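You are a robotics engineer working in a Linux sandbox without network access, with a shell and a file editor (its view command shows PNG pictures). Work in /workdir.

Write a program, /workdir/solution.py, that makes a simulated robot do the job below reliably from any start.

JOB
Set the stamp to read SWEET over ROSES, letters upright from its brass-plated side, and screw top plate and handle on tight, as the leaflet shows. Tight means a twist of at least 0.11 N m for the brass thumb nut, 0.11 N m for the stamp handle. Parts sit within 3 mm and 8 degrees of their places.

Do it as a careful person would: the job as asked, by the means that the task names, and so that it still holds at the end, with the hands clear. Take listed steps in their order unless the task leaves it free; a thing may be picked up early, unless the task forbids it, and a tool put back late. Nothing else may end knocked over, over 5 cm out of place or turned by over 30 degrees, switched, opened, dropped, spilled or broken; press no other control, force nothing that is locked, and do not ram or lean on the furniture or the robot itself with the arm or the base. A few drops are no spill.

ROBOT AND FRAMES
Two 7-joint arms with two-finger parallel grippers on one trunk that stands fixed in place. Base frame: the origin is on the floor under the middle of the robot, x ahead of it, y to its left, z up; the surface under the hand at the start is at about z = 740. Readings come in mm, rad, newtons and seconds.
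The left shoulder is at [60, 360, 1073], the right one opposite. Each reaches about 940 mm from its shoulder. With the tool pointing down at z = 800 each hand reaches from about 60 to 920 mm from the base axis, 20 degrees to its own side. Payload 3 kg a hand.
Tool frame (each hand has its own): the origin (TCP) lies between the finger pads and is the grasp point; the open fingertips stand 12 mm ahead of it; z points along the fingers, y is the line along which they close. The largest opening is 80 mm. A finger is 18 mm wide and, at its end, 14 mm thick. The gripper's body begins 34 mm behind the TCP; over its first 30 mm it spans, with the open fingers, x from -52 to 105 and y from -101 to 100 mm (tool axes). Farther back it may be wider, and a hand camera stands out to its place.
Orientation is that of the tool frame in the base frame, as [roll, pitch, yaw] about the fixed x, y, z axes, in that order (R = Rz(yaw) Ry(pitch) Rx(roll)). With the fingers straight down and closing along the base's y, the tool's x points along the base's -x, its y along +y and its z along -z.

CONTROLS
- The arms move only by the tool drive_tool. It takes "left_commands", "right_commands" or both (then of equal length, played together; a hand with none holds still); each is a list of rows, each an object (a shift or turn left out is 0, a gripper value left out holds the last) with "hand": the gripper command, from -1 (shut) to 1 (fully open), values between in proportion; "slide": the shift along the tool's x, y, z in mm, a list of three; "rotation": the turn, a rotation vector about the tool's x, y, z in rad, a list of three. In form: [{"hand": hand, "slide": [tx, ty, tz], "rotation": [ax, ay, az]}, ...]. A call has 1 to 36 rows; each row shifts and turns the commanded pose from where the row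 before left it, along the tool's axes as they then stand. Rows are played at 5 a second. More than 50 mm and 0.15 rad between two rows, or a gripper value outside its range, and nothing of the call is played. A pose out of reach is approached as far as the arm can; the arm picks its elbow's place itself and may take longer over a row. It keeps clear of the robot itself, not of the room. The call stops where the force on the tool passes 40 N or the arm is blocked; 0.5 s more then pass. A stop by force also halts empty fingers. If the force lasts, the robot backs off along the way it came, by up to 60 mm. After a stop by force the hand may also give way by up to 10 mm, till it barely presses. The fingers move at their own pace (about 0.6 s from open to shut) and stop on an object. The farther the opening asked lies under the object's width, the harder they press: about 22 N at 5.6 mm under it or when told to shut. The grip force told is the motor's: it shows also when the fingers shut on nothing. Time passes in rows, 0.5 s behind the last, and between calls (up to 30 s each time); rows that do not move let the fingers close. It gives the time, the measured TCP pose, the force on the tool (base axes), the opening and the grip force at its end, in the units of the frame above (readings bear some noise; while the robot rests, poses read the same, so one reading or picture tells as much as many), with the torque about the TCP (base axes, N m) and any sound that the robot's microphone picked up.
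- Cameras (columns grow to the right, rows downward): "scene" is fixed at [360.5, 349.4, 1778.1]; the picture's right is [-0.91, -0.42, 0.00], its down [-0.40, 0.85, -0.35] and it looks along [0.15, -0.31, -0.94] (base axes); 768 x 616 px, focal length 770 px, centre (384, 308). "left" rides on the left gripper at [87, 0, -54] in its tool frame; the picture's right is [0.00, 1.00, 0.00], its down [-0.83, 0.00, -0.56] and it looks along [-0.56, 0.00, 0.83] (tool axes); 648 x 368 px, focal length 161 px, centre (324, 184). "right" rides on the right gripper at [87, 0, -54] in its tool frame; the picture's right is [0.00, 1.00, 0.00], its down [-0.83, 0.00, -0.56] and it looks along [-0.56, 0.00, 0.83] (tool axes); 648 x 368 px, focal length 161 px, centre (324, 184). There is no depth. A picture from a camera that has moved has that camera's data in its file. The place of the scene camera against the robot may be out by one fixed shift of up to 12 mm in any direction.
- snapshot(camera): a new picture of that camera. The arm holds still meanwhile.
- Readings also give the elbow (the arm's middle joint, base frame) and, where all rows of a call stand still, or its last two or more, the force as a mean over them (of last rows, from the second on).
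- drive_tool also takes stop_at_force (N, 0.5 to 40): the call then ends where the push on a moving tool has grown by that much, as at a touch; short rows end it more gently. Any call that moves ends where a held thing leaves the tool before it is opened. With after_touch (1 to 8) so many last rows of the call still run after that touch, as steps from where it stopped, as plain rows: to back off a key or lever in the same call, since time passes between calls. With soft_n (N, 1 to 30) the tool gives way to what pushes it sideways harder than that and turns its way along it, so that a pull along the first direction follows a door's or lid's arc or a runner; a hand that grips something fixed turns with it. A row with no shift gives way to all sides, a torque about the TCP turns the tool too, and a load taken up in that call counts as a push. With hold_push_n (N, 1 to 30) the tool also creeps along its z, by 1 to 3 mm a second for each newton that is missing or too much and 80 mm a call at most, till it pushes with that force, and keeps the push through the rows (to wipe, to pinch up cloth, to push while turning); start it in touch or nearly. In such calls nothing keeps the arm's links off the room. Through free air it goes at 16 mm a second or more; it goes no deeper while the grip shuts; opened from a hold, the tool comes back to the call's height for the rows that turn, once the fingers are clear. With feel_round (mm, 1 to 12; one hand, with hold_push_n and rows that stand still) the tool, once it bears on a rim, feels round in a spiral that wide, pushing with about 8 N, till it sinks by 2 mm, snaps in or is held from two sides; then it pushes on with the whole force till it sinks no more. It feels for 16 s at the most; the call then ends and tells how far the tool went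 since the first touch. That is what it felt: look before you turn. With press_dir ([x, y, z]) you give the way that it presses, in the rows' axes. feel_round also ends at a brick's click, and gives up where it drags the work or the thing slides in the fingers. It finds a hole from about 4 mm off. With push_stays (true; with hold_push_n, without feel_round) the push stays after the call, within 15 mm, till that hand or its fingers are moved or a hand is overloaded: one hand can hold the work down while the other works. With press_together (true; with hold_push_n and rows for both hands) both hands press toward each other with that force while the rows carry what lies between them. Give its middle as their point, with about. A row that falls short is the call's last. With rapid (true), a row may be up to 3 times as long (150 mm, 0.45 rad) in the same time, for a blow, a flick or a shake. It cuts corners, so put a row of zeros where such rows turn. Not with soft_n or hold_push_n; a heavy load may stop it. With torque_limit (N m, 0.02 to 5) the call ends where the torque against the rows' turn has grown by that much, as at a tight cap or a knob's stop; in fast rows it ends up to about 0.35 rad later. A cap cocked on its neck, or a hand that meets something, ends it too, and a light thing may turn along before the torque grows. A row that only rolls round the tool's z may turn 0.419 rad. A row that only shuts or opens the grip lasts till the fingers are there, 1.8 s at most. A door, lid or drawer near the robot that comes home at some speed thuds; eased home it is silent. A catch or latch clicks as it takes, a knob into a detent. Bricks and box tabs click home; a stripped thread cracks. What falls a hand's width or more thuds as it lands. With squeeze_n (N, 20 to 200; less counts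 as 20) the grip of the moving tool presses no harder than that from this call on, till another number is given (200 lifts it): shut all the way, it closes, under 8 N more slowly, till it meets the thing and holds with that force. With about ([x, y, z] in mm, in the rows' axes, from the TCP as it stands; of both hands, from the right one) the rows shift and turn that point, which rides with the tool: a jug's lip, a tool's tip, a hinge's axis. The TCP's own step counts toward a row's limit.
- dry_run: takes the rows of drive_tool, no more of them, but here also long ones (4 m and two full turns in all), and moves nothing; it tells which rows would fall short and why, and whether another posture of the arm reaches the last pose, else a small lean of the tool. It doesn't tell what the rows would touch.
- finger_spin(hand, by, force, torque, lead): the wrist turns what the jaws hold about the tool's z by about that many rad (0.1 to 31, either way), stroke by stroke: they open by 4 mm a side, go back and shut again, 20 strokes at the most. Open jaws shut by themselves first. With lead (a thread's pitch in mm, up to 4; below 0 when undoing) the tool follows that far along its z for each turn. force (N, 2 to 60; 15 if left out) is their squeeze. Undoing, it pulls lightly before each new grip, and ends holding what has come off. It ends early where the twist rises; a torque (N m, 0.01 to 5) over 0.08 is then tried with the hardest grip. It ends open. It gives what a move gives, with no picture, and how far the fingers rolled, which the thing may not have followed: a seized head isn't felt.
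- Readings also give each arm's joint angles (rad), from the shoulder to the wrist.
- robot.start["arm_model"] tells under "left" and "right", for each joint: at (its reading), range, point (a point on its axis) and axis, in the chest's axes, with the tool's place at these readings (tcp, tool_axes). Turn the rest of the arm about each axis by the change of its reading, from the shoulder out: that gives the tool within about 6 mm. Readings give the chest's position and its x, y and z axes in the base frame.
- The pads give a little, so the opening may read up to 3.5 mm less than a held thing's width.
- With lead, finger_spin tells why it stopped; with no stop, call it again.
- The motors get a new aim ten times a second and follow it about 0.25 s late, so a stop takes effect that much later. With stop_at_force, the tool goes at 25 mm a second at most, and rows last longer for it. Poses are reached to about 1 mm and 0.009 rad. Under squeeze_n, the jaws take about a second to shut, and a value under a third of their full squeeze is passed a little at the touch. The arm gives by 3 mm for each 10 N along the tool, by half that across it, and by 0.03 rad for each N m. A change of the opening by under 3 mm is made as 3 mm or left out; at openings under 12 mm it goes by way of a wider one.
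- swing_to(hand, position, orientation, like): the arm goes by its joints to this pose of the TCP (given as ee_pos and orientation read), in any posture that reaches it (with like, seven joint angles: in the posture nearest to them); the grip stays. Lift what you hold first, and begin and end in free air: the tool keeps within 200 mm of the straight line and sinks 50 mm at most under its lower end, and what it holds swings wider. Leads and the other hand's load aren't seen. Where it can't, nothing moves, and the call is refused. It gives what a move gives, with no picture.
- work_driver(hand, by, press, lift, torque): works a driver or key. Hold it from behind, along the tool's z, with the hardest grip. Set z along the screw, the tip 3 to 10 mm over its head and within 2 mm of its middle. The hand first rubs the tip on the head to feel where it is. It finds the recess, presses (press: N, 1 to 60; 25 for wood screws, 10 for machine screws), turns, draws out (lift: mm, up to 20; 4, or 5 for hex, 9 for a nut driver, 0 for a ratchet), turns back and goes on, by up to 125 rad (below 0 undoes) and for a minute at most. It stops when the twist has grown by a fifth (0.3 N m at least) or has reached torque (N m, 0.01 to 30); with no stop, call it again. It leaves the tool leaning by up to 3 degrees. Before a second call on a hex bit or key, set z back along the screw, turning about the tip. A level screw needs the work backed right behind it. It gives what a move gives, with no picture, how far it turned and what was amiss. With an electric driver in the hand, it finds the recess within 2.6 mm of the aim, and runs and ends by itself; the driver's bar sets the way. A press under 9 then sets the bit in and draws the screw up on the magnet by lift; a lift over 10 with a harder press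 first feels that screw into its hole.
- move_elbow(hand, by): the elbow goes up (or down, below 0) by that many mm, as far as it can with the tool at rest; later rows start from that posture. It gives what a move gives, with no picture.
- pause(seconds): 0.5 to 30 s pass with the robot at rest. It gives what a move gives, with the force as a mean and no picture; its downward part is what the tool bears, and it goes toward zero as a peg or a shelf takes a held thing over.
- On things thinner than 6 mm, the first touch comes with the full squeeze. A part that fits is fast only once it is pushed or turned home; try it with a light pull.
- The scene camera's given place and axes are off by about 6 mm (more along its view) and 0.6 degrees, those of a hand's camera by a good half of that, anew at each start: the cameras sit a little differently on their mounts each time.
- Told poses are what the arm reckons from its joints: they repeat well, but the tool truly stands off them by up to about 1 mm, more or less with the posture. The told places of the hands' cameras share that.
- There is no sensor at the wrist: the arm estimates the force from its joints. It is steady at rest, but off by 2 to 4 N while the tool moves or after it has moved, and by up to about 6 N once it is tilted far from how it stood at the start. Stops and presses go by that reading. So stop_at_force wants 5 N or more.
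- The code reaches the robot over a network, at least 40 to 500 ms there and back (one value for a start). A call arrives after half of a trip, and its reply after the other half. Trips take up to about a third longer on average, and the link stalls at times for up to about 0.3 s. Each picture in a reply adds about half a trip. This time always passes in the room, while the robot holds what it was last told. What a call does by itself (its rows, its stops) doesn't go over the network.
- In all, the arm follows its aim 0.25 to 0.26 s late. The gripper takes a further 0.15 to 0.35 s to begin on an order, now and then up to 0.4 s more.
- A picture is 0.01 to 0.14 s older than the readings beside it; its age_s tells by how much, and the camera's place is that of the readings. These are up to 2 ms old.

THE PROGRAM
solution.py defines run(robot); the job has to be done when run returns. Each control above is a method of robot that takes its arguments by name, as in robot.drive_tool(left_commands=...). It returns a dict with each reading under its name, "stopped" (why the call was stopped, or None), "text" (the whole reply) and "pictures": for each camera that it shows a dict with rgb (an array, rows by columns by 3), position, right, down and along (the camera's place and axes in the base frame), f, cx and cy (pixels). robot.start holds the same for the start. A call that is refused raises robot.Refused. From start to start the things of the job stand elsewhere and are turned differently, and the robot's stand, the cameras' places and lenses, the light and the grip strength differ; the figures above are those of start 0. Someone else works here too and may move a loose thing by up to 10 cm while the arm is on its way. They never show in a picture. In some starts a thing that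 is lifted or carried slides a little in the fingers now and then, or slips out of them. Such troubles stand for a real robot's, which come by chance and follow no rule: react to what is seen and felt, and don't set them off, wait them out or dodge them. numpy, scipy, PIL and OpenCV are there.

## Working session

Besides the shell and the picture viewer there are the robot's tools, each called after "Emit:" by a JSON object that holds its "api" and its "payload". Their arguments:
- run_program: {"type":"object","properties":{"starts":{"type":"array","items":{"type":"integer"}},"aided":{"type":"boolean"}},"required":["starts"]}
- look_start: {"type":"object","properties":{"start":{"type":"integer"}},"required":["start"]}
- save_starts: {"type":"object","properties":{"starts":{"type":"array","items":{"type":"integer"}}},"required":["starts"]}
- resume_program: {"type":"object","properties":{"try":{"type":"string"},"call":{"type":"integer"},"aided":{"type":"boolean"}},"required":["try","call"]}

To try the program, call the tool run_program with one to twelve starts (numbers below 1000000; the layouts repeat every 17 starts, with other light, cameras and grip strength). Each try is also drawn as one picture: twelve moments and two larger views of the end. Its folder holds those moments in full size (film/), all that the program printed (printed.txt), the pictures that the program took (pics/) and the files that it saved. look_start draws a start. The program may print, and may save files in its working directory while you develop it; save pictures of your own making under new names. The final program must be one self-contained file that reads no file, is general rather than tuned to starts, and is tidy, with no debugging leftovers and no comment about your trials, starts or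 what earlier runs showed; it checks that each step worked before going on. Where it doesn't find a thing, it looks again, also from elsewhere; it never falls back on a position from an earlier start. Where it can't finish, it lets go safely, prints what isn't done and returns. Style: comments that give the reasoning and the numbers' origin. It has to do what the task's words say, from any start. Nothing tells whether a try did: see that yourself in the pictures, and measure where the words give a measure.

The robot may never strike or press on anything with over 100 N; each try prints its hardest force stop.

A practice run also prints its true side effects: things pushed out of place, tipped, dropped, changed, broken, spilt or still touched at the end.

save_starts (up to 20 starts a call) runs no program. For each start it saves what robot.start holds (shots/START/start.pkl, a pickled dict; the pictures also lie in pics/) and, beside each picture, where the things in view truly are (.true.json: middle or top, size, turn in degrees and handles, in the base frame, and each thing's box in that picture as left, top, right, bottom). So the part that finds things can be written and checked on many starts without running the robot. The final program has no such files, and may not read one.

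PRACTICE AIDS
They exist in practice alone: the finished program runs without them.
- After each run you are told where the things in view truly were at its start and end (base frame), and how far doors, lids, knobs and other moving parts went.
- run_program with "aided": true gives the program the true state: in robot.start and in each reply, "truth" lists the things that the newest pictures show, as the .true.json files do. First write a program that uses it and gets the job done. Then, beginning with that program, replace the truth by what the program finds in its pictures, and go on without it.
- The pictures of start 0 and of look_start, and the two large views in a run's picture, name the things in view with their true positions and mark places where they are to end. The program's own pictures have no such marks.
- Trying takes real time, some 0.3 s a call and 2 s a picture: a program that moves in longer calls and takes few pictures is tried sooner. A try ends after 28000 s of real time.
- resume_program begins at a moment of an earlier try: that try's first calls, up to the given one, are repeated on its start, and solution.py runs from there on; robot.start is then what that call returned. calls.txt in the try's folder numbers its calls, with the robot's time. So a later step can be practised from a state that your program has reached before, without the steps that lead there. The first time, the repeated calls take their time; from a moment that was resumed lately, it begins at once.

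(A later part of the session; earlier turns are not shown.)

Emit:
{"api": "run_program", "payload": {"starts": [148,149,150,151,152,1003,1004,1005,1006,1007,1008,1009], "aided": false}}

```text
start 148: the program ran to its end; ended at 1270 s after 510 calls; force stops 0; side effects: none; picture: runs/032_start148/film.png
truly, at the start (base frame, mm): letter block middle [575.0, -190.0, 765.0], turned -66.0 degrees; letter block middle [740.0, 295.0, 765.0], turned -114.0 degrees; letter block middle [607.0, -17.0, 765.0], turned 10.0 degrees; letter block middle [561.0, 279.0, 765.0], turned -153.0 degrees; letter block middle [515.0, 384.0, 765.0], turned 105.0 degrees; letter block middle [585.0, -120.0, 765.0], turned -35.0 degrees; letter block middle [453.0, 13.0, 749.0], turned -101.0 degrees; letter block middle [643.0, 360.0, 765.0], turned -54.0 degrees; letter block middle [540.0, -29.0, 765.0], turned -89.0 degrees; letter block middle [698.0, 382.0, 765.0], turned -167.0 degrees; clear top plate middle [547.0, 90.0, 764.0], turned -90.0 degrees; brass thumb nut middle [465.0, 189.0, 747.0], turned -98.0 degrees; brass thumb nut middle [604.0, 421.0, 747.0], turned -76.0 degrees; stamp handle middle [535.0, -89.0, 763.0], turned 104.0 degrees; stamp holder middle [672.0, 90.0, 773.0], turned -90.0 degrees; stamp project board middle [617.0, 90.0, 748.0], turned -90.0 degrees
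truly, at the end (base frame, mm): letter block middle [654.0, 45.0, 767.0], turned -91.0 degrees; letter block middle [689.0, 111.0, 767.0], turned -91.0 degrees; letter block middle [688.0, 67.0, 767.0], turned -91.0 degrees; letter block middle [654.0, 67.0, 767.0], turned -91.0 degrees; letter block middle [688.0, 45.0, 767.0], turned -91.0 degrees; letter block middle [655.0, 133.0, 767.0], turned -91.0 degrees; letter block middle [655.0, 111.0, 767.0], turned -91.0 degrees; letter block middle [689.0, 133.0, 767.0], turned -91.0 degrees; letter block middle [688.0, 89.0, 767.0], turned -91.0 degrees; letter block middle [654.0, 89.0, 767.0], turned -91.0 degrees; clear top plate middle [672.0, 88.0, 790.0], turned -90.0 degrees; brass thumb nut middle [671.0, 22.0, 796.0], turned 156.0 degrees; brass thumb nut middle [672.0, 156.0, 796.0], turned -56.0 degrees; stamp handle middle [672.0, 88.0, 810.0], turned -135.0 degrees; floral cloth middle [744.0, -425.0, 766.0], its own corners [[787.0, -470.0, 740.0], [697.0, -564.0, 758.0], [612.0, -345.0, 740.0], [759.0, -243.0, 740.0]], 29% lying open; blue t-shirt middle [488.0, -869.0, 742.0], its own corners (two of the hem, then the upper outer ends) [[233.0, -741.0, 742.0], [285.0, -1070.0, 742.0], [641.0, -1100.0, 743.0], [562.0, -602.0, 743.0]], the middle of its top edge [688.0, -837.0, 742.0], 100% lying open
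The stamp is set and screwed tight.

start 149: the program ran to its end; ended at 1355 s after 603 calls; force stops 0; side effects: none; picture: runs/032_start149/film.png
truly, at the start (base frame, mm): letter block middle [736.0, -122.0, 765.0], turned -70.0 degrees; letter block middle [587.0, 331.0, 765.0], turned 142.0 degrees; letter block middle [549.0, -64.0, 765.0], turned -89.0 degrees; letter block middle [598.0, -44.0, 765.0], turned -163.0 degrees; letter block middle [475.0, 212.0, 756.0], turned -55.0 degrees; letter block middle [514.0, -91.0, 765.0], turned -11.0 degrees; letter block middle [811.0, -158.0, 756.0], turned 33.0 degrees; letter block middle [564.0, 383.0, 765.0], turned 162.0 degrees; letter block middle [493.0, -129.0, 765.0], turned 130.0 degrees; letter block middle [687.0, 460.0, 756.0], turned -136.0 degrees; clear top plate middle [547.0, 90.0, 764.0], turned -90.0 degrees; brass thumb nut middle [516.0, 201.0, 756.0], turned 170.0 degrees; brass thumb nut middle [558.0, -30.0, 756.0], turned 165.0 degrees; stamp handle middle [619.0, -195.0, 763.0], turned 15.0 degrees; floral cloth middle [744.0, -425.0, 766.0], its own corners [[788.0, -469.0, 740.0], [697.0, -563.0, 758.0], [612.0, -345.0, 740.0], [759.0, -243.0, 740.0]], 29% lying open; stamp holder middle [672.0, 90.0, 773.0], turned -90.0 degrees
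truly, at the end (base frame, mm): letter block middle [654.0, 45.0, 767.0], turned -91.0 degrees; letter block middle [688.0, 111.0, 767.0], turned -91.0 degrees; letter block middle [654.0, 67.0, 767.0], turned -90.0 degrees; letter block middle [688.0, 89.0, 767.0], turned -91.0 degrees; letter block middle [688.0, 44.0, 767.0], turned -91.0 degrees; letter block middle [654.0, 133.0, 767.0], turned -90.0 degrees; letter block middle [654.0, 111.0, 767.0], turned -91.0 degrees; letter block middle [654.0, 89.0, 767.0], turned -90.0 degrees; letter block middle [688.0, 67.0, 767.0], turned -91.0 degrees; letter block middle [689.0, 133.0, 767.0], turned -90.0 degrees; clear top plate middle [671.0, 88.0, 790.0], turned -91.0 degrees; brass thumb nut middle [671.0, 22.0, 796.0], turned 157.0 degrees; brass thumb nut middle [672.0, 156.0, 796.0], turned 92.0 degrees; stamp handle middle [671.0, 88.0, 810.0], turned 44.0 degrees; floral cloth middle [744.0, -425.0, 766.0], its own corners [[788.0, -469.0, 740.0], [697.0, -564.0, 759.0], [612.0, -345.0, 740.0], [759.0, -243.0, 740.0]], 29% lying open; blue t-shirt middle [489.0, -869.0, 742.0], its own corners (two of the hem, then the upper outer ends) [[234.0, -741.0, 742.0], [286.0, -1070.0, 742.0], [641.0, -1100.0, 743.0], [562.0, -602.0, 743.0]], the middle of its top edge [689.0, -837.0, 742.0], 100% lying open
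At the left thumb nut: the thumb nut is not where it was.
The stamp is set and screwed tight.

start 150: the program ran to its end; ended at 1515 s after 636 calls; force stops 0; side effects: none; picture: runs/032_start150/film.png
truly, at the start (base frame, mm): letter block middle [790.0, -282.0, 756.0], turned 70.0 degrees; letter block middle [508.0, 156.0, 765.0], turned 152.0 degrees; letter block middle [508.0, -154.0, 765.0], turned 176.0 degrees; letter block middle [581.0, 276.0, 765.0], turned 104.0 degrees; letter block middle [491.0, 105.0, 765.0], turned 117.0 degrees; letter block middle [629.0, -306.0, 765.0], turned 122.0 degrees; letter block middle [708.0, -299.0, 765.0], turned -44.0 degrees; letter block middle [634.0, 277.0, 765.0], turned -103.0 degrees; letter block middle [398.0, -102.0, 756.0], turned 150.0 degrees; letter block middle [736.0, 125.0, 765.0], turned -16.0 degrees; clear top plate middle [547.0, -10.0, 764.0], turned -90.0 degrees; brass thumb nut middle [726.0, 219.0, 756.0], turned 64.0 degrees; brass thumb nut middle [749.0, 305.0, 747.0], turned 13.0 degrees; stamp handle middle [455.0, -176.0, 753.0], turned -130.0 degrees; stamp project board middle [617.0, -10.0, 748.0], turned -90.0 degrees; stamp holder middle [672.0, -10.0, 773.0], turned -90.0 degrees
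truly, at the end (base frame, mm): letter block middle [656.0, -54.0, 767.0], turned -90.0 degrees; letter block middle [690.0, 11.0, 767.0], turned -90.0 degrees; letter block middle [690.0, -10.0, 767.0], turned -90.0 degrees; letter block middle [656.0, -32.0, 767.0], turned -90.0 degrees; letter block middle [690.0, -54.0, 767.0], turned -90.0 degrees; letter block middle [656.0, 34.0, 767.0], turned -90.0 degrees; letter block middle [656.0, 12.0, 767.0], turned -90.0 degrees; letter block middle [656.0, -10.0, 767.0], turned -90.0 degrees; letter block middle [690.0, -32.0, 767.0], turned -90.0 degrees; letter block middle [690.0, 34.0, 767.0], turned -90.0 degrees; clear top plate middle [672.0, -10.0, 790.0], turned -91.0 degrees; brass thumb nut middle [672.0, -77.0, 796.0], turned -32.0 degrees; brass thumb nut middle [673.0, 57.0, 796.0], turned 34.0 degrees; stamp handle middle [672.0, -10.0, 810.0], turned -46.0 degrees; floral cloth middle [744.0, -525.0, 766.0], its own corners [[788.0, -569.0, 740.0], [697.0, -663.0, 758.0], [612.0, -445.0, 740.0], [759.0, -343.0, 740.0]], 29% lying open
At letter 2 of SWEET: the block slipped out of the fingers.
The stamp is set and screwed tight.

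start 151: the program ran to its end; ended at 1290 s after 498 calls; force stops 0; side effects: none; picture: runs/032_start151/film.png
truly, at the start (base frame, mm): letter block middle [686.0, -69.0, 765.0], turned -120.0 degrees; letter block middle [826.0, 274.0, 765.0], turned -90.0 degrees; letter block middle [519.0, -54.0, 756.0], turned 116.0 degrees; letter block middle [569.0, 143.0, 756.0], turned 106.0 degrees; letter block middle [777.0, 317.0, 765.0], turned -35.0 degrees; letter block middle [629.0, -214.0, 765.0], turned -76.0 degrees; letter block middle [696.0, -149.0, 765.0], turned 165.0 degrees; letter block middle [612.0, 293.0, 765.0], turned 101.0 degrees; letter block middle [686.0, -218.0, 765.0], turned 15.0 degrees; letter block middle [649.0, 226.0, 765.0], turned 35.0 degrees; clear top plate middle [647.0, 40.0, 764.0], turned -90.0 degrees; brass thumb nut middle [525.0, -105.0, 747.0], turned -8.0 degrees; brass thumb nut middle [707.0, 372.0, 747.0], turned 15.0 degrees; stamp handle middle [604.0, -143.0, 763.0], turned 135.0 degrees; stamp project board middle [717.0, 40.0, 748.0], turned -90.0 degrees; stamp holder middle [772.0, 40.0, 773.0], turned -90.0 degrees
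truly, at the end (base frame, mm): letter block middle [755.0, 41.0, 767.0], turned -90.0 degrees; letter block middle [789.0, 63.0, 767.0], turned -89.0 degrees; letter block middle [789.0, 42.0, 767.0], turned -89.0 degrees; letter block middle [790.0, 20.0, 767.0], turned -90.0 degrees; letter block middle [790.0, -2.0, 767.0], turned -90.0 degrees; letter block middle [755.0, 85.0, 767.0], turned -90.0 degrees; letter block middle [755.0, 63.0, 767.0], turned -89.0 degrees; letter block middle [756.0, -3.0, 767.0], turned -89.0 degrees; letter block middle [756.0, 19.0, 767.0], turned -89.0 degrees; letter block middle [789.0, 85.0, 767.0], turned -89.0 degrees; clear top plate middle [772.0, 41.0, 790.0], turned -89.0 degrees; brass thumb nut middle [772.0, 108.0, 796.0], turned 12.0 degrees; brass thumb nut middle [773.0, -26.0, 796.0], turned 6.0 degrees; stamp handle middle [772.0, 41.0, 810.0], turned -48.0 degrees; floral cloth middle [844.0, -475.0, 766.0], its own corners [[888.0, -519.0, 740.0], [797.0, -613.0, 758.0], [712.0, -395.0, 740.0], [859.0, -293.0, 740.0]], 29% lying open; blue t-shirt middle [589.0, -919.0, 742.0], its own corners (two of the hem, then the upper outer ends) [[334.0, -791.0, 742.0], [386.0, -1120.0, 742.0], [741.0, -1150.0, 743.0], [662.0, -652.0, 743.0]], the middle of its top edge [789.0, -887.0, 742.0], 100% lying open
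The stamp is set and screwed tight.

start 152: the program ran to its end; ended at 1443 s after 589 calls; force stops 0; side effects: none; picture: runs/032_start152/film.png
truly, at the start (base frame, mm): letter block middle [781.0, -116.0, 765.0], turned -14.0 degrees; letter block middle [646.0, 221.0, 765.0], turned 1.0 degrees; letter block middle [626.0, -124.0, 765.0], turned 1.0 degrees; letter block middle [639.0, 306.0, 765.0], turned 36.0 degrees; letter block middle [770.0, 364.0, 765.0], turned 78.0 degrees; letter block middle [785.0, -156.0, 765.0], turned -162.0 degrees; letter block middle [619.0, -254.0, 756.0], turned 19.0 degrees; letter block middle [739.0, 450.0, 756.0], turned 9.0 degrees; letter block middle [599.0, -198.0, 765.0], turned 97.0 degrees; letter block middle [551.0, 312.0, 765.0], turned -155.0 degrees; clear top plate middle [597.0, 90.0, 764.0], turned -90.0 degrees; brass thumb nut middle [558.0, 235.0, 756.0], turned -113.0 degrees; brass thumb nut middle [678.0, 364.0, 756.0], turned -72.0 degrees; stamp handle middle [558.0, -64.0, 763.0], turned -19.0 degrees; stamp project board middle [667.0, 90.0, 748.0], turned -90.0 degrees
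truly, at the end (base frame, mm): letter block middle [704.0, 46.0, 767.0], turned -91.0 degrees; letter block middle [739.0, 112.0, 767.0], turned -91.0 degrees; letter block middle [739.0, 68.0, 767.0], turned -91.0 degrees; letter block middle [739.0, 90.0, 767.0], turned -91.0 degrees; letter block middle [739.0, 46.0, 767.0], turned -91.0 degrees; letter block middle [705.0, 134.0, 767.0], turned -90.0 degrees; letter block middle [705.0, 112.0, 767.0], turned -90.0 degrees; letter block middle [739.0, 134.0, 767.0], turned -91.0 degrees; letter block middle [704.0, 68.0, 767.0], turned -90.0 degrees; letter block middle [704.0, 90.0, 767.0], turned -91.0 degrees; clear top plate middle [721.0, 90.0, 790.0], turned -90.0 degrees; brass thumb nut middle [722.0, 156.0, 796.0], turned -123.0 degrees; brass thumb nut middle [721.0, 22.0, 796.0], turned -52.0 degrees; stamp handle middle [721.0, 90.0, 810.0], turned -80.0 degrees; floral cloth middle [794.0, -425.0, 766.0], its own corners [[837.0, -470.0, 740.0], [747.0, -564.0, 758.0], [662.0, -345.0, 740.0], [809.0, -243.0, 740.0]], 29% lying open; blue t-shirt middle [538.0, -869.0, 742.0], its own corners (two of the hem, then the upper outer ends) [[283.0, -741.0, 742.0], [335.0, -1070.0, 742.0], [691.0, -1100.0, 743.0], [612.0, -602.0, 743.0]], the middle of its top edge [738.0, -837.0, 742.0], 100% lying open
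At the handle: the handle slipped out of the fingers.
The stamp is set and screwed tight.

start 1003: the program ran to its end; ended at 1437 s after 563 calls; force stops 0; side effects: none; picture: runs/032_start1003/film.png
truly, at the start (base frame, mm): letter block middle [553.0, -195.0, 765.0], turned 14.0 degrees; letter block middle [730.0, 209.0, 765.0], turned 90.0 degrees; letter block middle [787.0, -243.0, 749.0], turned 18.0 degrees; letter block middle [665.0, 391.0, 756.0], turned -176.0 degrees; letter block middle [538.0, 191.0, 765.0], turned 25.0 degrees; letter block middle [411.0, -111.0, 756.0], turned -4.0 degrees; letter block middle [453.0, -154.0, 756.0], turned 135.0 degrees; letter block middle [576.0, 165.0, 765.0], turned 82.0 degrees; letter block middle [427.0, -228.0, 756.0], turned 120.0 degrees; letter block middle [543.0, 246.0, 765.0], turned -95.0 degrees; clear top plate middle [547.0, 40.0, 764.0], turned -90.0 degrees; brass thumb nut middle [470.0, -58.0, 747.0], turned 144.0 degrees; brass thumb nut middle [597.0, 329.0, 756.0], turned -45.0 degrees; stamp handle middle [698.0, -238.0, 762.0], turned 159.0 degrees; stamp project board middle [617.0, 40.0, 748.0], turned -90.0 degrees; stamp holder middle [672.0, 40.0, 773.0], turned -90.0 degrees
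truly, at the end (base frame, mm): letter block middle [654.0, 42.0, 767.0], turned -90.0 degrees; letter block middle [688.0, 63.0, 767.0], turned -91.0 degrees; letter block middle [654.0, 20.0, 767.0], turned -91.0 degrees; letter block middle [688.0, 41.0, 767.0], turned -90.0 degrees; letter block middle [687.0, -3.0, 767.0], turned -90.0 degrees; letter block middle [654.0, 85.0, 767.0], turned -90.0 degrees; letter block middle [654.0, 64.0, 767.0], turned -90.0 degrees; letter block middle [654.0, -2.0, 767.0], turned -91.0 degrees; letter block middle [688.0, 19.0, 767.0], turned -91.0 degrees; letter block middle [688.0, 85.0, 767.0], turned -91.0 degrees; clear top plate middle [671.0, 42.0, 790.0], turned -90.0 degrees; brass thumb nut middle [670.0, -26.0, 796.0], turned -137.0 degrees; brass thumb nut middle [672.0, 108.0, 796.0], turned -54.0 degrees; stamp handle middle [671.0, 42.0, 810.0], turned -154.0 degrees; floral cloth middle [744.0, -475.0, 766.0], its own corners [[787.0, -520.0, 740.0], [697.0, -614.0, 758.0], [612.0, -395.0, 740.0], [759.0, -293.0, 740.0]], 29% lying open; blue t-shirt middle [488.0, -919.0, 742.0], its own corners (two of the hem, then the upper outer ends) [[233.0, -791.0, 742.0], [285.0, -1120.0, 742.0], [641.0, -1150.0, 743.0], [562.0, -652.0, 743.0]], the middle of its top edge [688.0, -887.0, 742.0], 100% lying open
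The stamp is set and screwed tight.

start 1004: the program ran to its end; ended at 1422 s after 504 calls; force stops 0; side effects: none; picture: runs/032_start1004/film.png
truly, at the start (base frame, mm): letter block middle [589.0, -111.0, 765.0], turned 165.0 degrees; letter block middle [822.0, 387.0, 756.0], turned -21.0 degrees; letter block middle [745.0, -9.0, 765.0], turned 14.0 degrees; letter block middle [583.0, 215.0, 765.0], turned -16.0 degrees; letter block middle [494.0, 282.0, 765.0], turned 78.0 degrees; letter block middle [521.0, -17.0, 765.0], turned 174.0 degrees; letter block middle [687.0, -13.0, 765.0], turned -170.0 degrees; letter block middle [810.0, 350.0, 756.0], turned 180.0 degrees; letter block middle [641.0, -181.0, 765.0], turned -159.0 degrees; letter block middle [639.0, 450.0, 756.0], turned -105.0 degrees; clear top plate middle [547.0, 90.0, 764.0], turned -90.0 degrees; brass thumb nut middle [690.0, 462.0, 747.0], turned 30.0 degrees; brass thumb nut middle [439.0, 200.0, 747.0], turned -4.0 degrees; stamp handle middle [584.0, -173.0, 763.0], turned -166.0 degrees; stamp holder middle [672.0, 90.0, 773.0], turned -90.0 degrees; stamp project board middle [617.0, 90.0, 748.0], turned -90.0 degrees
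truly, at the end (base frame, mm): letter block middle [688.0, 134.0, 767.0], turned -90.0 degrees; letter block middle [688.0, 112.0, 767.0], turned -90.0 degrees; letter block middle [655.0, 68.0, 767.0], turned -90.0 degrees; letter block middle [688.0, 90.0, 767.0], turned -89.0 degrees; letter block middle [688.0, 46.0, 767.0], turned -90.0 degrees; letter block middle [654.0, 134.0, 767.0], turned -90.0 degrees; letter block middle [654.0, 112.0, 767.0], turned -90.0 degrees; letter block middle [655.0, 45.0, 767.0], turned -90.0 degrees; letter block middle [688.0, 68.0, 767.0], turned -90.0 degrees; letter block middle [655.0, 90.0, 767.0], turned -91.0 degrees; clear top plate middle [672.0, 89.0, 790.0], turned -90.0 degrees; brass thumb nut middle [671.0, 157.0, 796.0], turned -13.0 degrees; brass thumb nut middle [672.0, 23.0, 796.0], turned -15.0 degrees; stamp handle middle [672.0, 89.0, 810.0], turned -75.0 degrees; floral cloth middle [744.0, -425.0, 766.0], its own corners [[788.0, -469.0, 740.0], [697.0, -563.0, 758.0], [612.0, -345.0, 740.0], [759.0, -243.0, 740.0]], 29% lying open; blue t-shirt middle [489.0, -869.0, 742.0], its own corners (two of the hem, then the upper outer ends) [[234.0, -741.0, 742.0], [286.0, -1070.0, 742.0], [641.0, -1100.0, 743.0], [562.0, -602.0, 743.0]], the middle of its top edge [689.0, -837.0, 742.0], 100% lying open
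The stamp is set and screwed tight.

start 1005: the program ran to its end; ended at 1714 s after 697 calls; force stops 0; side effects: none; picture: runs/032_start1005/film.png
truly, at the start (base frame, mm): letter block middle [456.0, -238.0, 756.0], turned 96.0 degrees; letter block middle [561.0, 150.0, 765.0], turned 3.0 degrees; letter block middle [767.0, -380.0, 749.0], turned -36.0 degrees; letter block middle [613.0, 116.0, 765.0], turned -180.0 degrees; letter block middle [599.0, 75.0, 765.0], turned 92.0 degrees; letter block middle [595.0, -290.0, 765.0], turned 167.0 degrees; letter block middle [518.0, -211.0, 756.0], turned -21.0 degrees; letter block middle [790.0, 100.0, 765.0], turned -16.0 degrees; letter block middle [648.0, -268.0, 765.0], turned -178.0 degrees; letter block middle [778.0, -172.0, 765.0], turned 73.0 degrees; clear top plate middle [613.0, -117.0, 763.0], turned 83.0 degrees; brass thumb nut middle [559.0, 230.0, 756.0], turned -21.0 degrees; brass thumb nut middle [746.0, 298.0, 747.0], turned 57.0 degrees; stamp handle middle [476.0, -134.0, 753.0], turned -9.0 degrees; stamp project board middle [667.0, -60.0, 748.0], turned -90.0 degrees; stamp holder middle [722.0, -60.0, 773.0], turned -90.0 degrees
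truly, at the end (base frame, mm): letter block middle [704.0, -105.0, 767.0], turned -90.0 degrees; letter block middle [738.0, -39.0, 767.0], turned -90.0 degrees; letter block middle [704.0, -83.0, 767.0], turned -90.0 degrees; letter block middle [738.0, -83.0, 767.0], turned -90.0 degrees; letter block middle [738.0, -104.0, 767.0], turned -90.0 degrees; letter block middle [704.0, -17.0, 767.0], turned -90.0 degrees; letter block middle [704.0, -39.0, 767.0], turned -90.0 degrees; letter block middle [704.0, -61.0, 767.0], turned -90.0 degrees; letter block middle [738.0, -60.0, 767.0], turned -90.0 degrees; letter block middle [738.0, -16.0, 767.0], turned -90.0 degrees; clear top plate middle [722.0, -61.0, 790.0], turned 90.0 degrees; brass thumb nut middle [722.0, -128.0, 796.0], turned -63.0 degrees; brass thumb nut middle [721.0, 6.0, 796.0], turned 42.0 degrees; stamp handle middle [722.0, -61.0, 810.0], turned -104.0 degrees; floral cloth middle [794.0, -575.0, 766.0], its own corners [[837.0, -620.0, 740.0], [747.0, -714.0, 758.0], [662.0, -495.0, 740.0], [809.0, -394.0, 740.0]], 29% lying open
At letter 3 of ROSES: the block slipped out of the fingers.
At letter 4 of ROSES: the block is not where it was.
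The stamp is set and screwed tight.

start 1006: the program ran to its end; ended at 1684 s after 783 calls; force stops 0; side effects: none; picture: runs/032_start1006/film.png
truly, at the start (base frame, mm): letter block middle [870.0, -162.0, 756.0], turned 180.0 degrees; letter block middle [702.0, 308.0, 765.0], turned -87.0 degrees; letter block middle [705.0, -240.0, 765.0], turned 117.0 degrees; letter block middle [551.0, 265.0, 765.0], turned 69.0 degrees; letter block middle [496.0, 220.0, 765.0], turned 149.0 degrees; letter block middle [520.0, -76.0, 765.0], turned -54.0 degrees; letter block middle [659.0, -231.0, 765.0], turned 46.0 degrees; letter block middle [772.0, 365.0, 749.0], turned 55.0 degrees; letter block middle [570.0, -190.0, 765.0], turned -94.0 degrees; letter block middle [409.0, -56.0, 756.0], turned -105.0 degrees; clear top plate middle [547.0, 40.0, 764.0], turned -90.0 degrees; brass thumb nut middle [745.0, 155.0, 756.0], turned -129.0 degrees; brass thumb nut middle [527.0, 320.0, 756.0], turned 119.0 degrees; stamp handle middle [493.0, -168.0, 763.0], turned 54.0 degrees; stamp project board middle [617.0, 40.0, 748.0], turned -90.0 degrees; stamp holder middle [672.0, 40.0, 773.0], turned -90.0 degrees
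truly, at the end (base frame, mm): letter block middle [654.0, -5.0, 767.0], turned -90.0 degrees; letter block middle [688.0, 61.0, 767.0], turned -90.0 degrees; letter block middle [688.0, 17.0, 767.0], turned -90.0 degrees; letter block middle [654.0, 17.0, 767.0], turned -90.0 degrees; letter block middle [688.0, -5.0, 767.0], turned -90.0 degrees; letter block middle [654.0, 83.0, 767.0], turned -90.0 degrees; letter block middle [654.0, 61.0, 767.0], turned -90.0 degrees; letter block middle [654.0, 39.0, 767.0], turned -90.0 degrees; letter block middle [688.0, 39.0, 767.0], turned -90.0 degrees; letter block middle [688.0, 83.0, 767.0], turned -90.0 degrees; clear top plate middle [672.0, 40.0, 790.0], turned -90.0 degrees; brass thumb nut middle [672.0, 106.0, 796.0], turned 163.0 degrees; brass thumb nut middle [671.0, -28.0, 796.0], turned 74.0 degrees; stamp handle middle [672.0, 40.0, 810.0], turned 45.0 degrees; floral cloth middle [744.0, -475.0, 766.0], its own corners [[788.0, -519.0, 740.0], [697.0, -613.0, 758.0], [612.0, -395.0, 740.0], [759.0, -293.0, 740.0]], 29% lying open; blue t-shirt middle [489.0, -919.0, 742.0], its own corners (two of the hem, then the upper outer ends) [[234.0, -791.0, 742.0], [286.0, -1120.0, 742.0], [641.0, -1150.0, 743.0], [562.0, -652.0, 743.0]], the middle of its top edge [689.0, -887.0, 742.0], 100% lying open
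At letter 1 of ROSES: the grip on the block failed.
At letter 5 of ROSES: the block is not where it was.
At the right thumb nut: the right thumb nut is not seated.
The stamp is set and screwed tight.

start 1007: the program ran to its end; ended at 1783 s after 726 calls; force stops 0; side effects: none; picture: runs/032_start1007/film.png
truly, at the start (base frame, mm): letter block middle [516.0, -241.0, 765.0], turned 89.0 degrees; letter block middle [834.0, 207.0, 756.0], turned -112.0 degrees; letter block middle [684.0, -346.0, 765.0], turned 79.0 degrees; letter block middle [577.0, 149.0, 765.0], turned -42.0 degrees; letter block middle [538.0, 204.0, 765.0], turned 108.0 degrees; letter block middle [396.0, -240.0, 756.0], turned -62.0 degrees; letter block middle [720.0, -170.0, 765.0], turned -143.0 degrees; letter block middle [494.0, 120.0, 765.0], turned -96.0 degrees; letter block middle [499.0, -169.0, 765.0], turned -77.0 degrees; letter block middle [584.0, 50.0, 765.0], turned 0.0 degrees; clear top plate middle [547.0, -60.0, 764.0], turned -90.0 degrees; brass thumb nut middle [771.0, 295.0, 747.0], turned 13.0 degrees; brass thumb nut middle [734.0, 85.0, 756.0], turned 24.0 degrees; stamp handle middle [736.0, -338.0, 763.0], turned -78.0 degrees; stamp holder middle [672.0, -60.0, 773.0], turned -90.0 degrees; stamp project board middle [617.0, -60.0, 748.0], turned -90.0 degrees
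truly, at the end (base frame, mm): letter block middle [654.0, -104.0, 767.0], turned -90.0 degrees; letter block middle [688.0, -39.0, 767.0], turned -91.0 degrees; letter block middle [654.0, -82.0, 767.0], turned -90.0 degrees; letter block middle [688.0, -61.0, 767.0], turned -92.0 degrees; letter block middle [688.0, -105.0, 767.0], turned -90.0 degrees; letter block middle [655.0, -16.0, 767.0], turned -91.0 degrees; letter block middle [655.0, -38.0, 767.0], turned -91.0 degrees; letter block middle [689.0, -17.0, 767.0], turned -91.0 degrees; letter block middle [688.0, -83.0, 767.0], turned -91.0 degrees; letter block middle [654.0, -60.0, 767.0], turned -90.0 degrees; clear top plate middle [671.0, -60.0, 790.0], turned -91.0 degrees; brass thumb nut middle [672.0, 6.0, 796.0], turned 3.0 degrees; brass thumb nut middle [670.0, -128.0, 796.0], turned -80.0 degrees; stamp handle middle [671.0, -60.0, 810.0], turned 15.0 degrees; floral cloth middle [744.0, -575.0, 766.0], its own corners [[787.0, -620.0, 740.0], [697.0, -714.0, 758.0], [612.0, -495.0, 740.0], [759.0, -393.0, 740.0]], 29% lying open
At letter 5 of SWEET: the block slipped out of the fingers.
At the handle: the grip on the handle failed.
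The stamp is set and screwed tight.

start 1008: the program ran to its end; ended at 1425 s after 629 calls; force stops 0; side effects: none; picture: runs/032_start1008/film.png
truly, at the start (base frame, mm): letter block middle [418.0, -122.0, 756.0], turned -66.0 degrees; letter block middle [623.0, 94.0, 765.0], turned 129.0 degrees; letter block middle [469.0, -245.0, 749.0], turned 30.0 degrees; letter block middle [579.0, 202.0, 765.0], turned -144.0 degrees; letter block middle [877.0, 242.0, 756.0], turned 53.0 degrees; letter block middle [730.0, 137.0, 765.0], turned -137.0 degrees; letter block middle [845.0, -283.0, 756.0], turned 148.0 degrees; letter block middle [710.0, 334.0, 756.0], turned 22.0 degrees; letter block middle [540.0, -276.0, 765.0], turned -53.0 degrees; letter block middle [721.0, -165.0, 765.0], turned 84.0 degrees; clear top plate middle [547.0, -10.0, 764.0], turned -90.0 degrees; brass thumb nut middle [780.0, 236.0, 747.0], turned -31.0 degrees; brass thumb nut middle [518.0, 164.0, 756.0], turned -22.0 degrees; stamp handle middle [541.0, -227.0, 763.0], turned 14.0 degrees; floral cloth middle [744.0, -525.0, 766.0], its own corners [[788.0, -569.0, 740.0], [697.0, -663.0, 758.0], [612.0, -445.0, 740.0], [759.0, -343.0, 740.0]], 29% lying open; stamp holder middle [672.0, -10.0, 773.0], turned -90.0 degrees
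truly, at the end (base frame, mm): letter block middle [688.0, 35.0, 767.0], turned -90.0 degrees; letter block middle [688.0, 13.0, 767.0], turned -89.0 degrees; letter block middle [655.0, -31.0, 767.0], turned -90.0 degrees; letter block middle [689.0, -9.0, 767.0], turned -90.0 degrees; letter block middle [689.0, -53.0, 767.0], turned -90.0 degrees; letter block middle [655.0, 35.0, 767.0], turned -89.0 degrees; letter block middle [655.0, 13.0, 767.0], turned -90.0 degrees; letter block middle [655.0, -9.0, 767.0], turned -90.0 degrees; letter block middle [689.0, -31.0, 767.0], turned -90.0 degrees; letter block middle [655.0, -54.0, 767.0], turned -90.0 degrees; clear top plate middle [671.0, -9.0, 790.0], turned -89.0 degrees; brass thumb nut middle [671.0, 58.0, 796.0], turned -100.0 degrees; brass thumb nut middle [672.0, -76.0, 796.0], turned -59.0 degrees; stamp handle middle [671.0, -9.0, 810.0], turned 16.0 degrees; floral cloth middle [744.0, -525.0, 766.0], its own corners [[788.0, -569.0, 740.0], [697.0, -663.0, 758.0], [612.0, -445.0, 740.0], [759.0, -343.0, 740.0]], 29% lying open
At letter 4 of ROSES: the block is not where it was.
The stamp is set and screwed tight.

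start 1009: the program ran to its end; ended at 1738 s after 671 calls; force stops 0; side effects: none; picture: runs/032_start1009/film.png
truly, at the start (base frame, mm): letter block middle [591.0, -89.0, 765.0], turned 97.0 degrees; letter block middle [682.0, 375.0, 765.0], turned -45.0 degrees; letter block middle [839.0, 56.0, 765.0], turned 4.0 degrees; letter block middle [723.0, 411.0, 765.0], turned -119.0 degrees; letter block middle [730.0, 503.0, 756.0], turned -87.0 degrees; letter block middle [836.0, -11.0, 765.0], turned 4.0 degrees; letter block middle [544.0, 38.0, 756.0], turned -28.0 degrees; letter block middle [662.0, 243.0, 765.0], turned 63.0 degrees; letter block middle [840.0, -130.0, 765.0], turned -151.0 degrees; letter block middle [546.0, 301.0, 749.0], turned -170.0 degrees; clear top plate middle [647.0, 140.0, 764.0], turned -90.0 degrees; brass thumb nut middle [621.0, 421.0, 756.0], turned 126.0 degrees; brass thumb nut middle [684.0, 316.0, 756.0], turned 149.0 degrees; stamp handle middle [665.0, 24.0, 763.0], turned 93.0 degrees
truly, at the end (base frame, mm): letter block middle [790.0, 184.0, 767.0], turned -91.0 degrees; letter block middle [790.0, 162.0, 767.0], turned -91.0 degrees; letter block middle [789.0, 118.0, 767.0], turned -91.0 degrees; letter block middle [790.0, 140.0, 767.0], turned -90.0 degrees; letter block middle [789.0, 96.0, 767.0], turned -91.0 degrees; letter block middle [756.0, 184.0, 767.0], turned -90.0 degrees; letter block middle [756.0, 162.0, 767.0], turned -91.0 degrees; letter block middle [756.0, 140.0, 767.0], turned -91.0 degrees; letter block middle [755.0, 118.0, 767.0], turned -91.0 degrees; letter block middle [755.0, 96.0, 767.0], turned -91.0 degrees; clear top plate middle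 [772.0, 139.0, 790.0], turned 90.0 degrees; brass thumb nut middle [771.0, 73.0, 796.0], turned 85.0 degrees; brass thumb nut middle [773.0, 207.0, 796.0], turned 83.0 degrees; stamp handle middle [772.0, 139.0, 810.0], turned 154.0 degrees; blue t-shirt middle [588.0, -819.0, 742.0], its own corners (two of the hem, then the upper outer ends) [[333.0, -691.0, 742.0], [385.0, -1020.0, 742.0], [741.0, -1050.0, 743.0], [662.0, -552.0, 743.0]], the middle of its top edge [788.0, -787.0, 742.0], 100% lying open; floral cloth middle [844.0, -375.0, 766.0], its own corners [[887.0, -420.0, 740.0], [797.0, -514.0, 758.0], [712.0, -295.0, 740.0], [859.0, -193.0, 740.0]], 29% lying open
At the top plate: the top plate slipped out of the fingers.
The stamp is set and screwed tight.
```

```bash
cd /workdir; ls; ls runs | tail -40; wc -l src/*.py; cat dev/build.sh
```

```text
__pycache__
dev
pics
runs
shots
solution.py
src
start0
viz
028_start78
028_start81
029_start70
029_start72
029_start74
029_start81
029_start83
029_start86
029_start88
029_start92
030_start70
030_start74
030_start76
030_start78
030_start94
030_start97
031_start136
031_start137
031_start138
031_start139
031_start140
031_start141
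031_start142
031_start143
031_start144
031_start145
031_start146
031_start147
032_start1003
032_start1004
032_start1005
032_start1006
032_start1007
032_start1008
032_start1009
032_start148
032_start149
032_start150
032_start151
032_start152
    53 src/a_head.py
   186 src/b_geom.py
   230 src/c_view.py
   735 src/d_parts.py
   202 src/e_arm.py
   290 src/f_plan.py
   548 src/g_job.py
  2244 total
#!/bin/bash
# build.sh [extra files...]  -> solution.py
cd /workdir; cat src/*.py "$@" > solution.py; python3 -m py_compile solution.py && wc -l solution.py
```

```bash
cd /workdir; for d in runs/032_start1006 runs/032_start1007; do echo == $d; ls $d; cat $d/printed.txt | head -40; done
```

```text
== runs/032_start1006
calls.txt
film
film.png
jobs.pkl
log.pkl
pics
printed.txt
solution.py
trace.txt
At letter 1 of ROSES: the grip on the block failed.
At letter 5 of ROSES: the block is not where it was.
At the right thumb nut: the right thumb nut is not seated.
The stamp is set and screwed tight.
== runs/032_start1007
calls.txt
film
film.png
jobs.pkl
log.pkl
pics
printed.txt
solution.py
trace.txt
At letter 5 of SWEET: the block slipped out of the fingers.
At the handle: the grip on the handle failed.
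The stamp is set and screwed tight.
```

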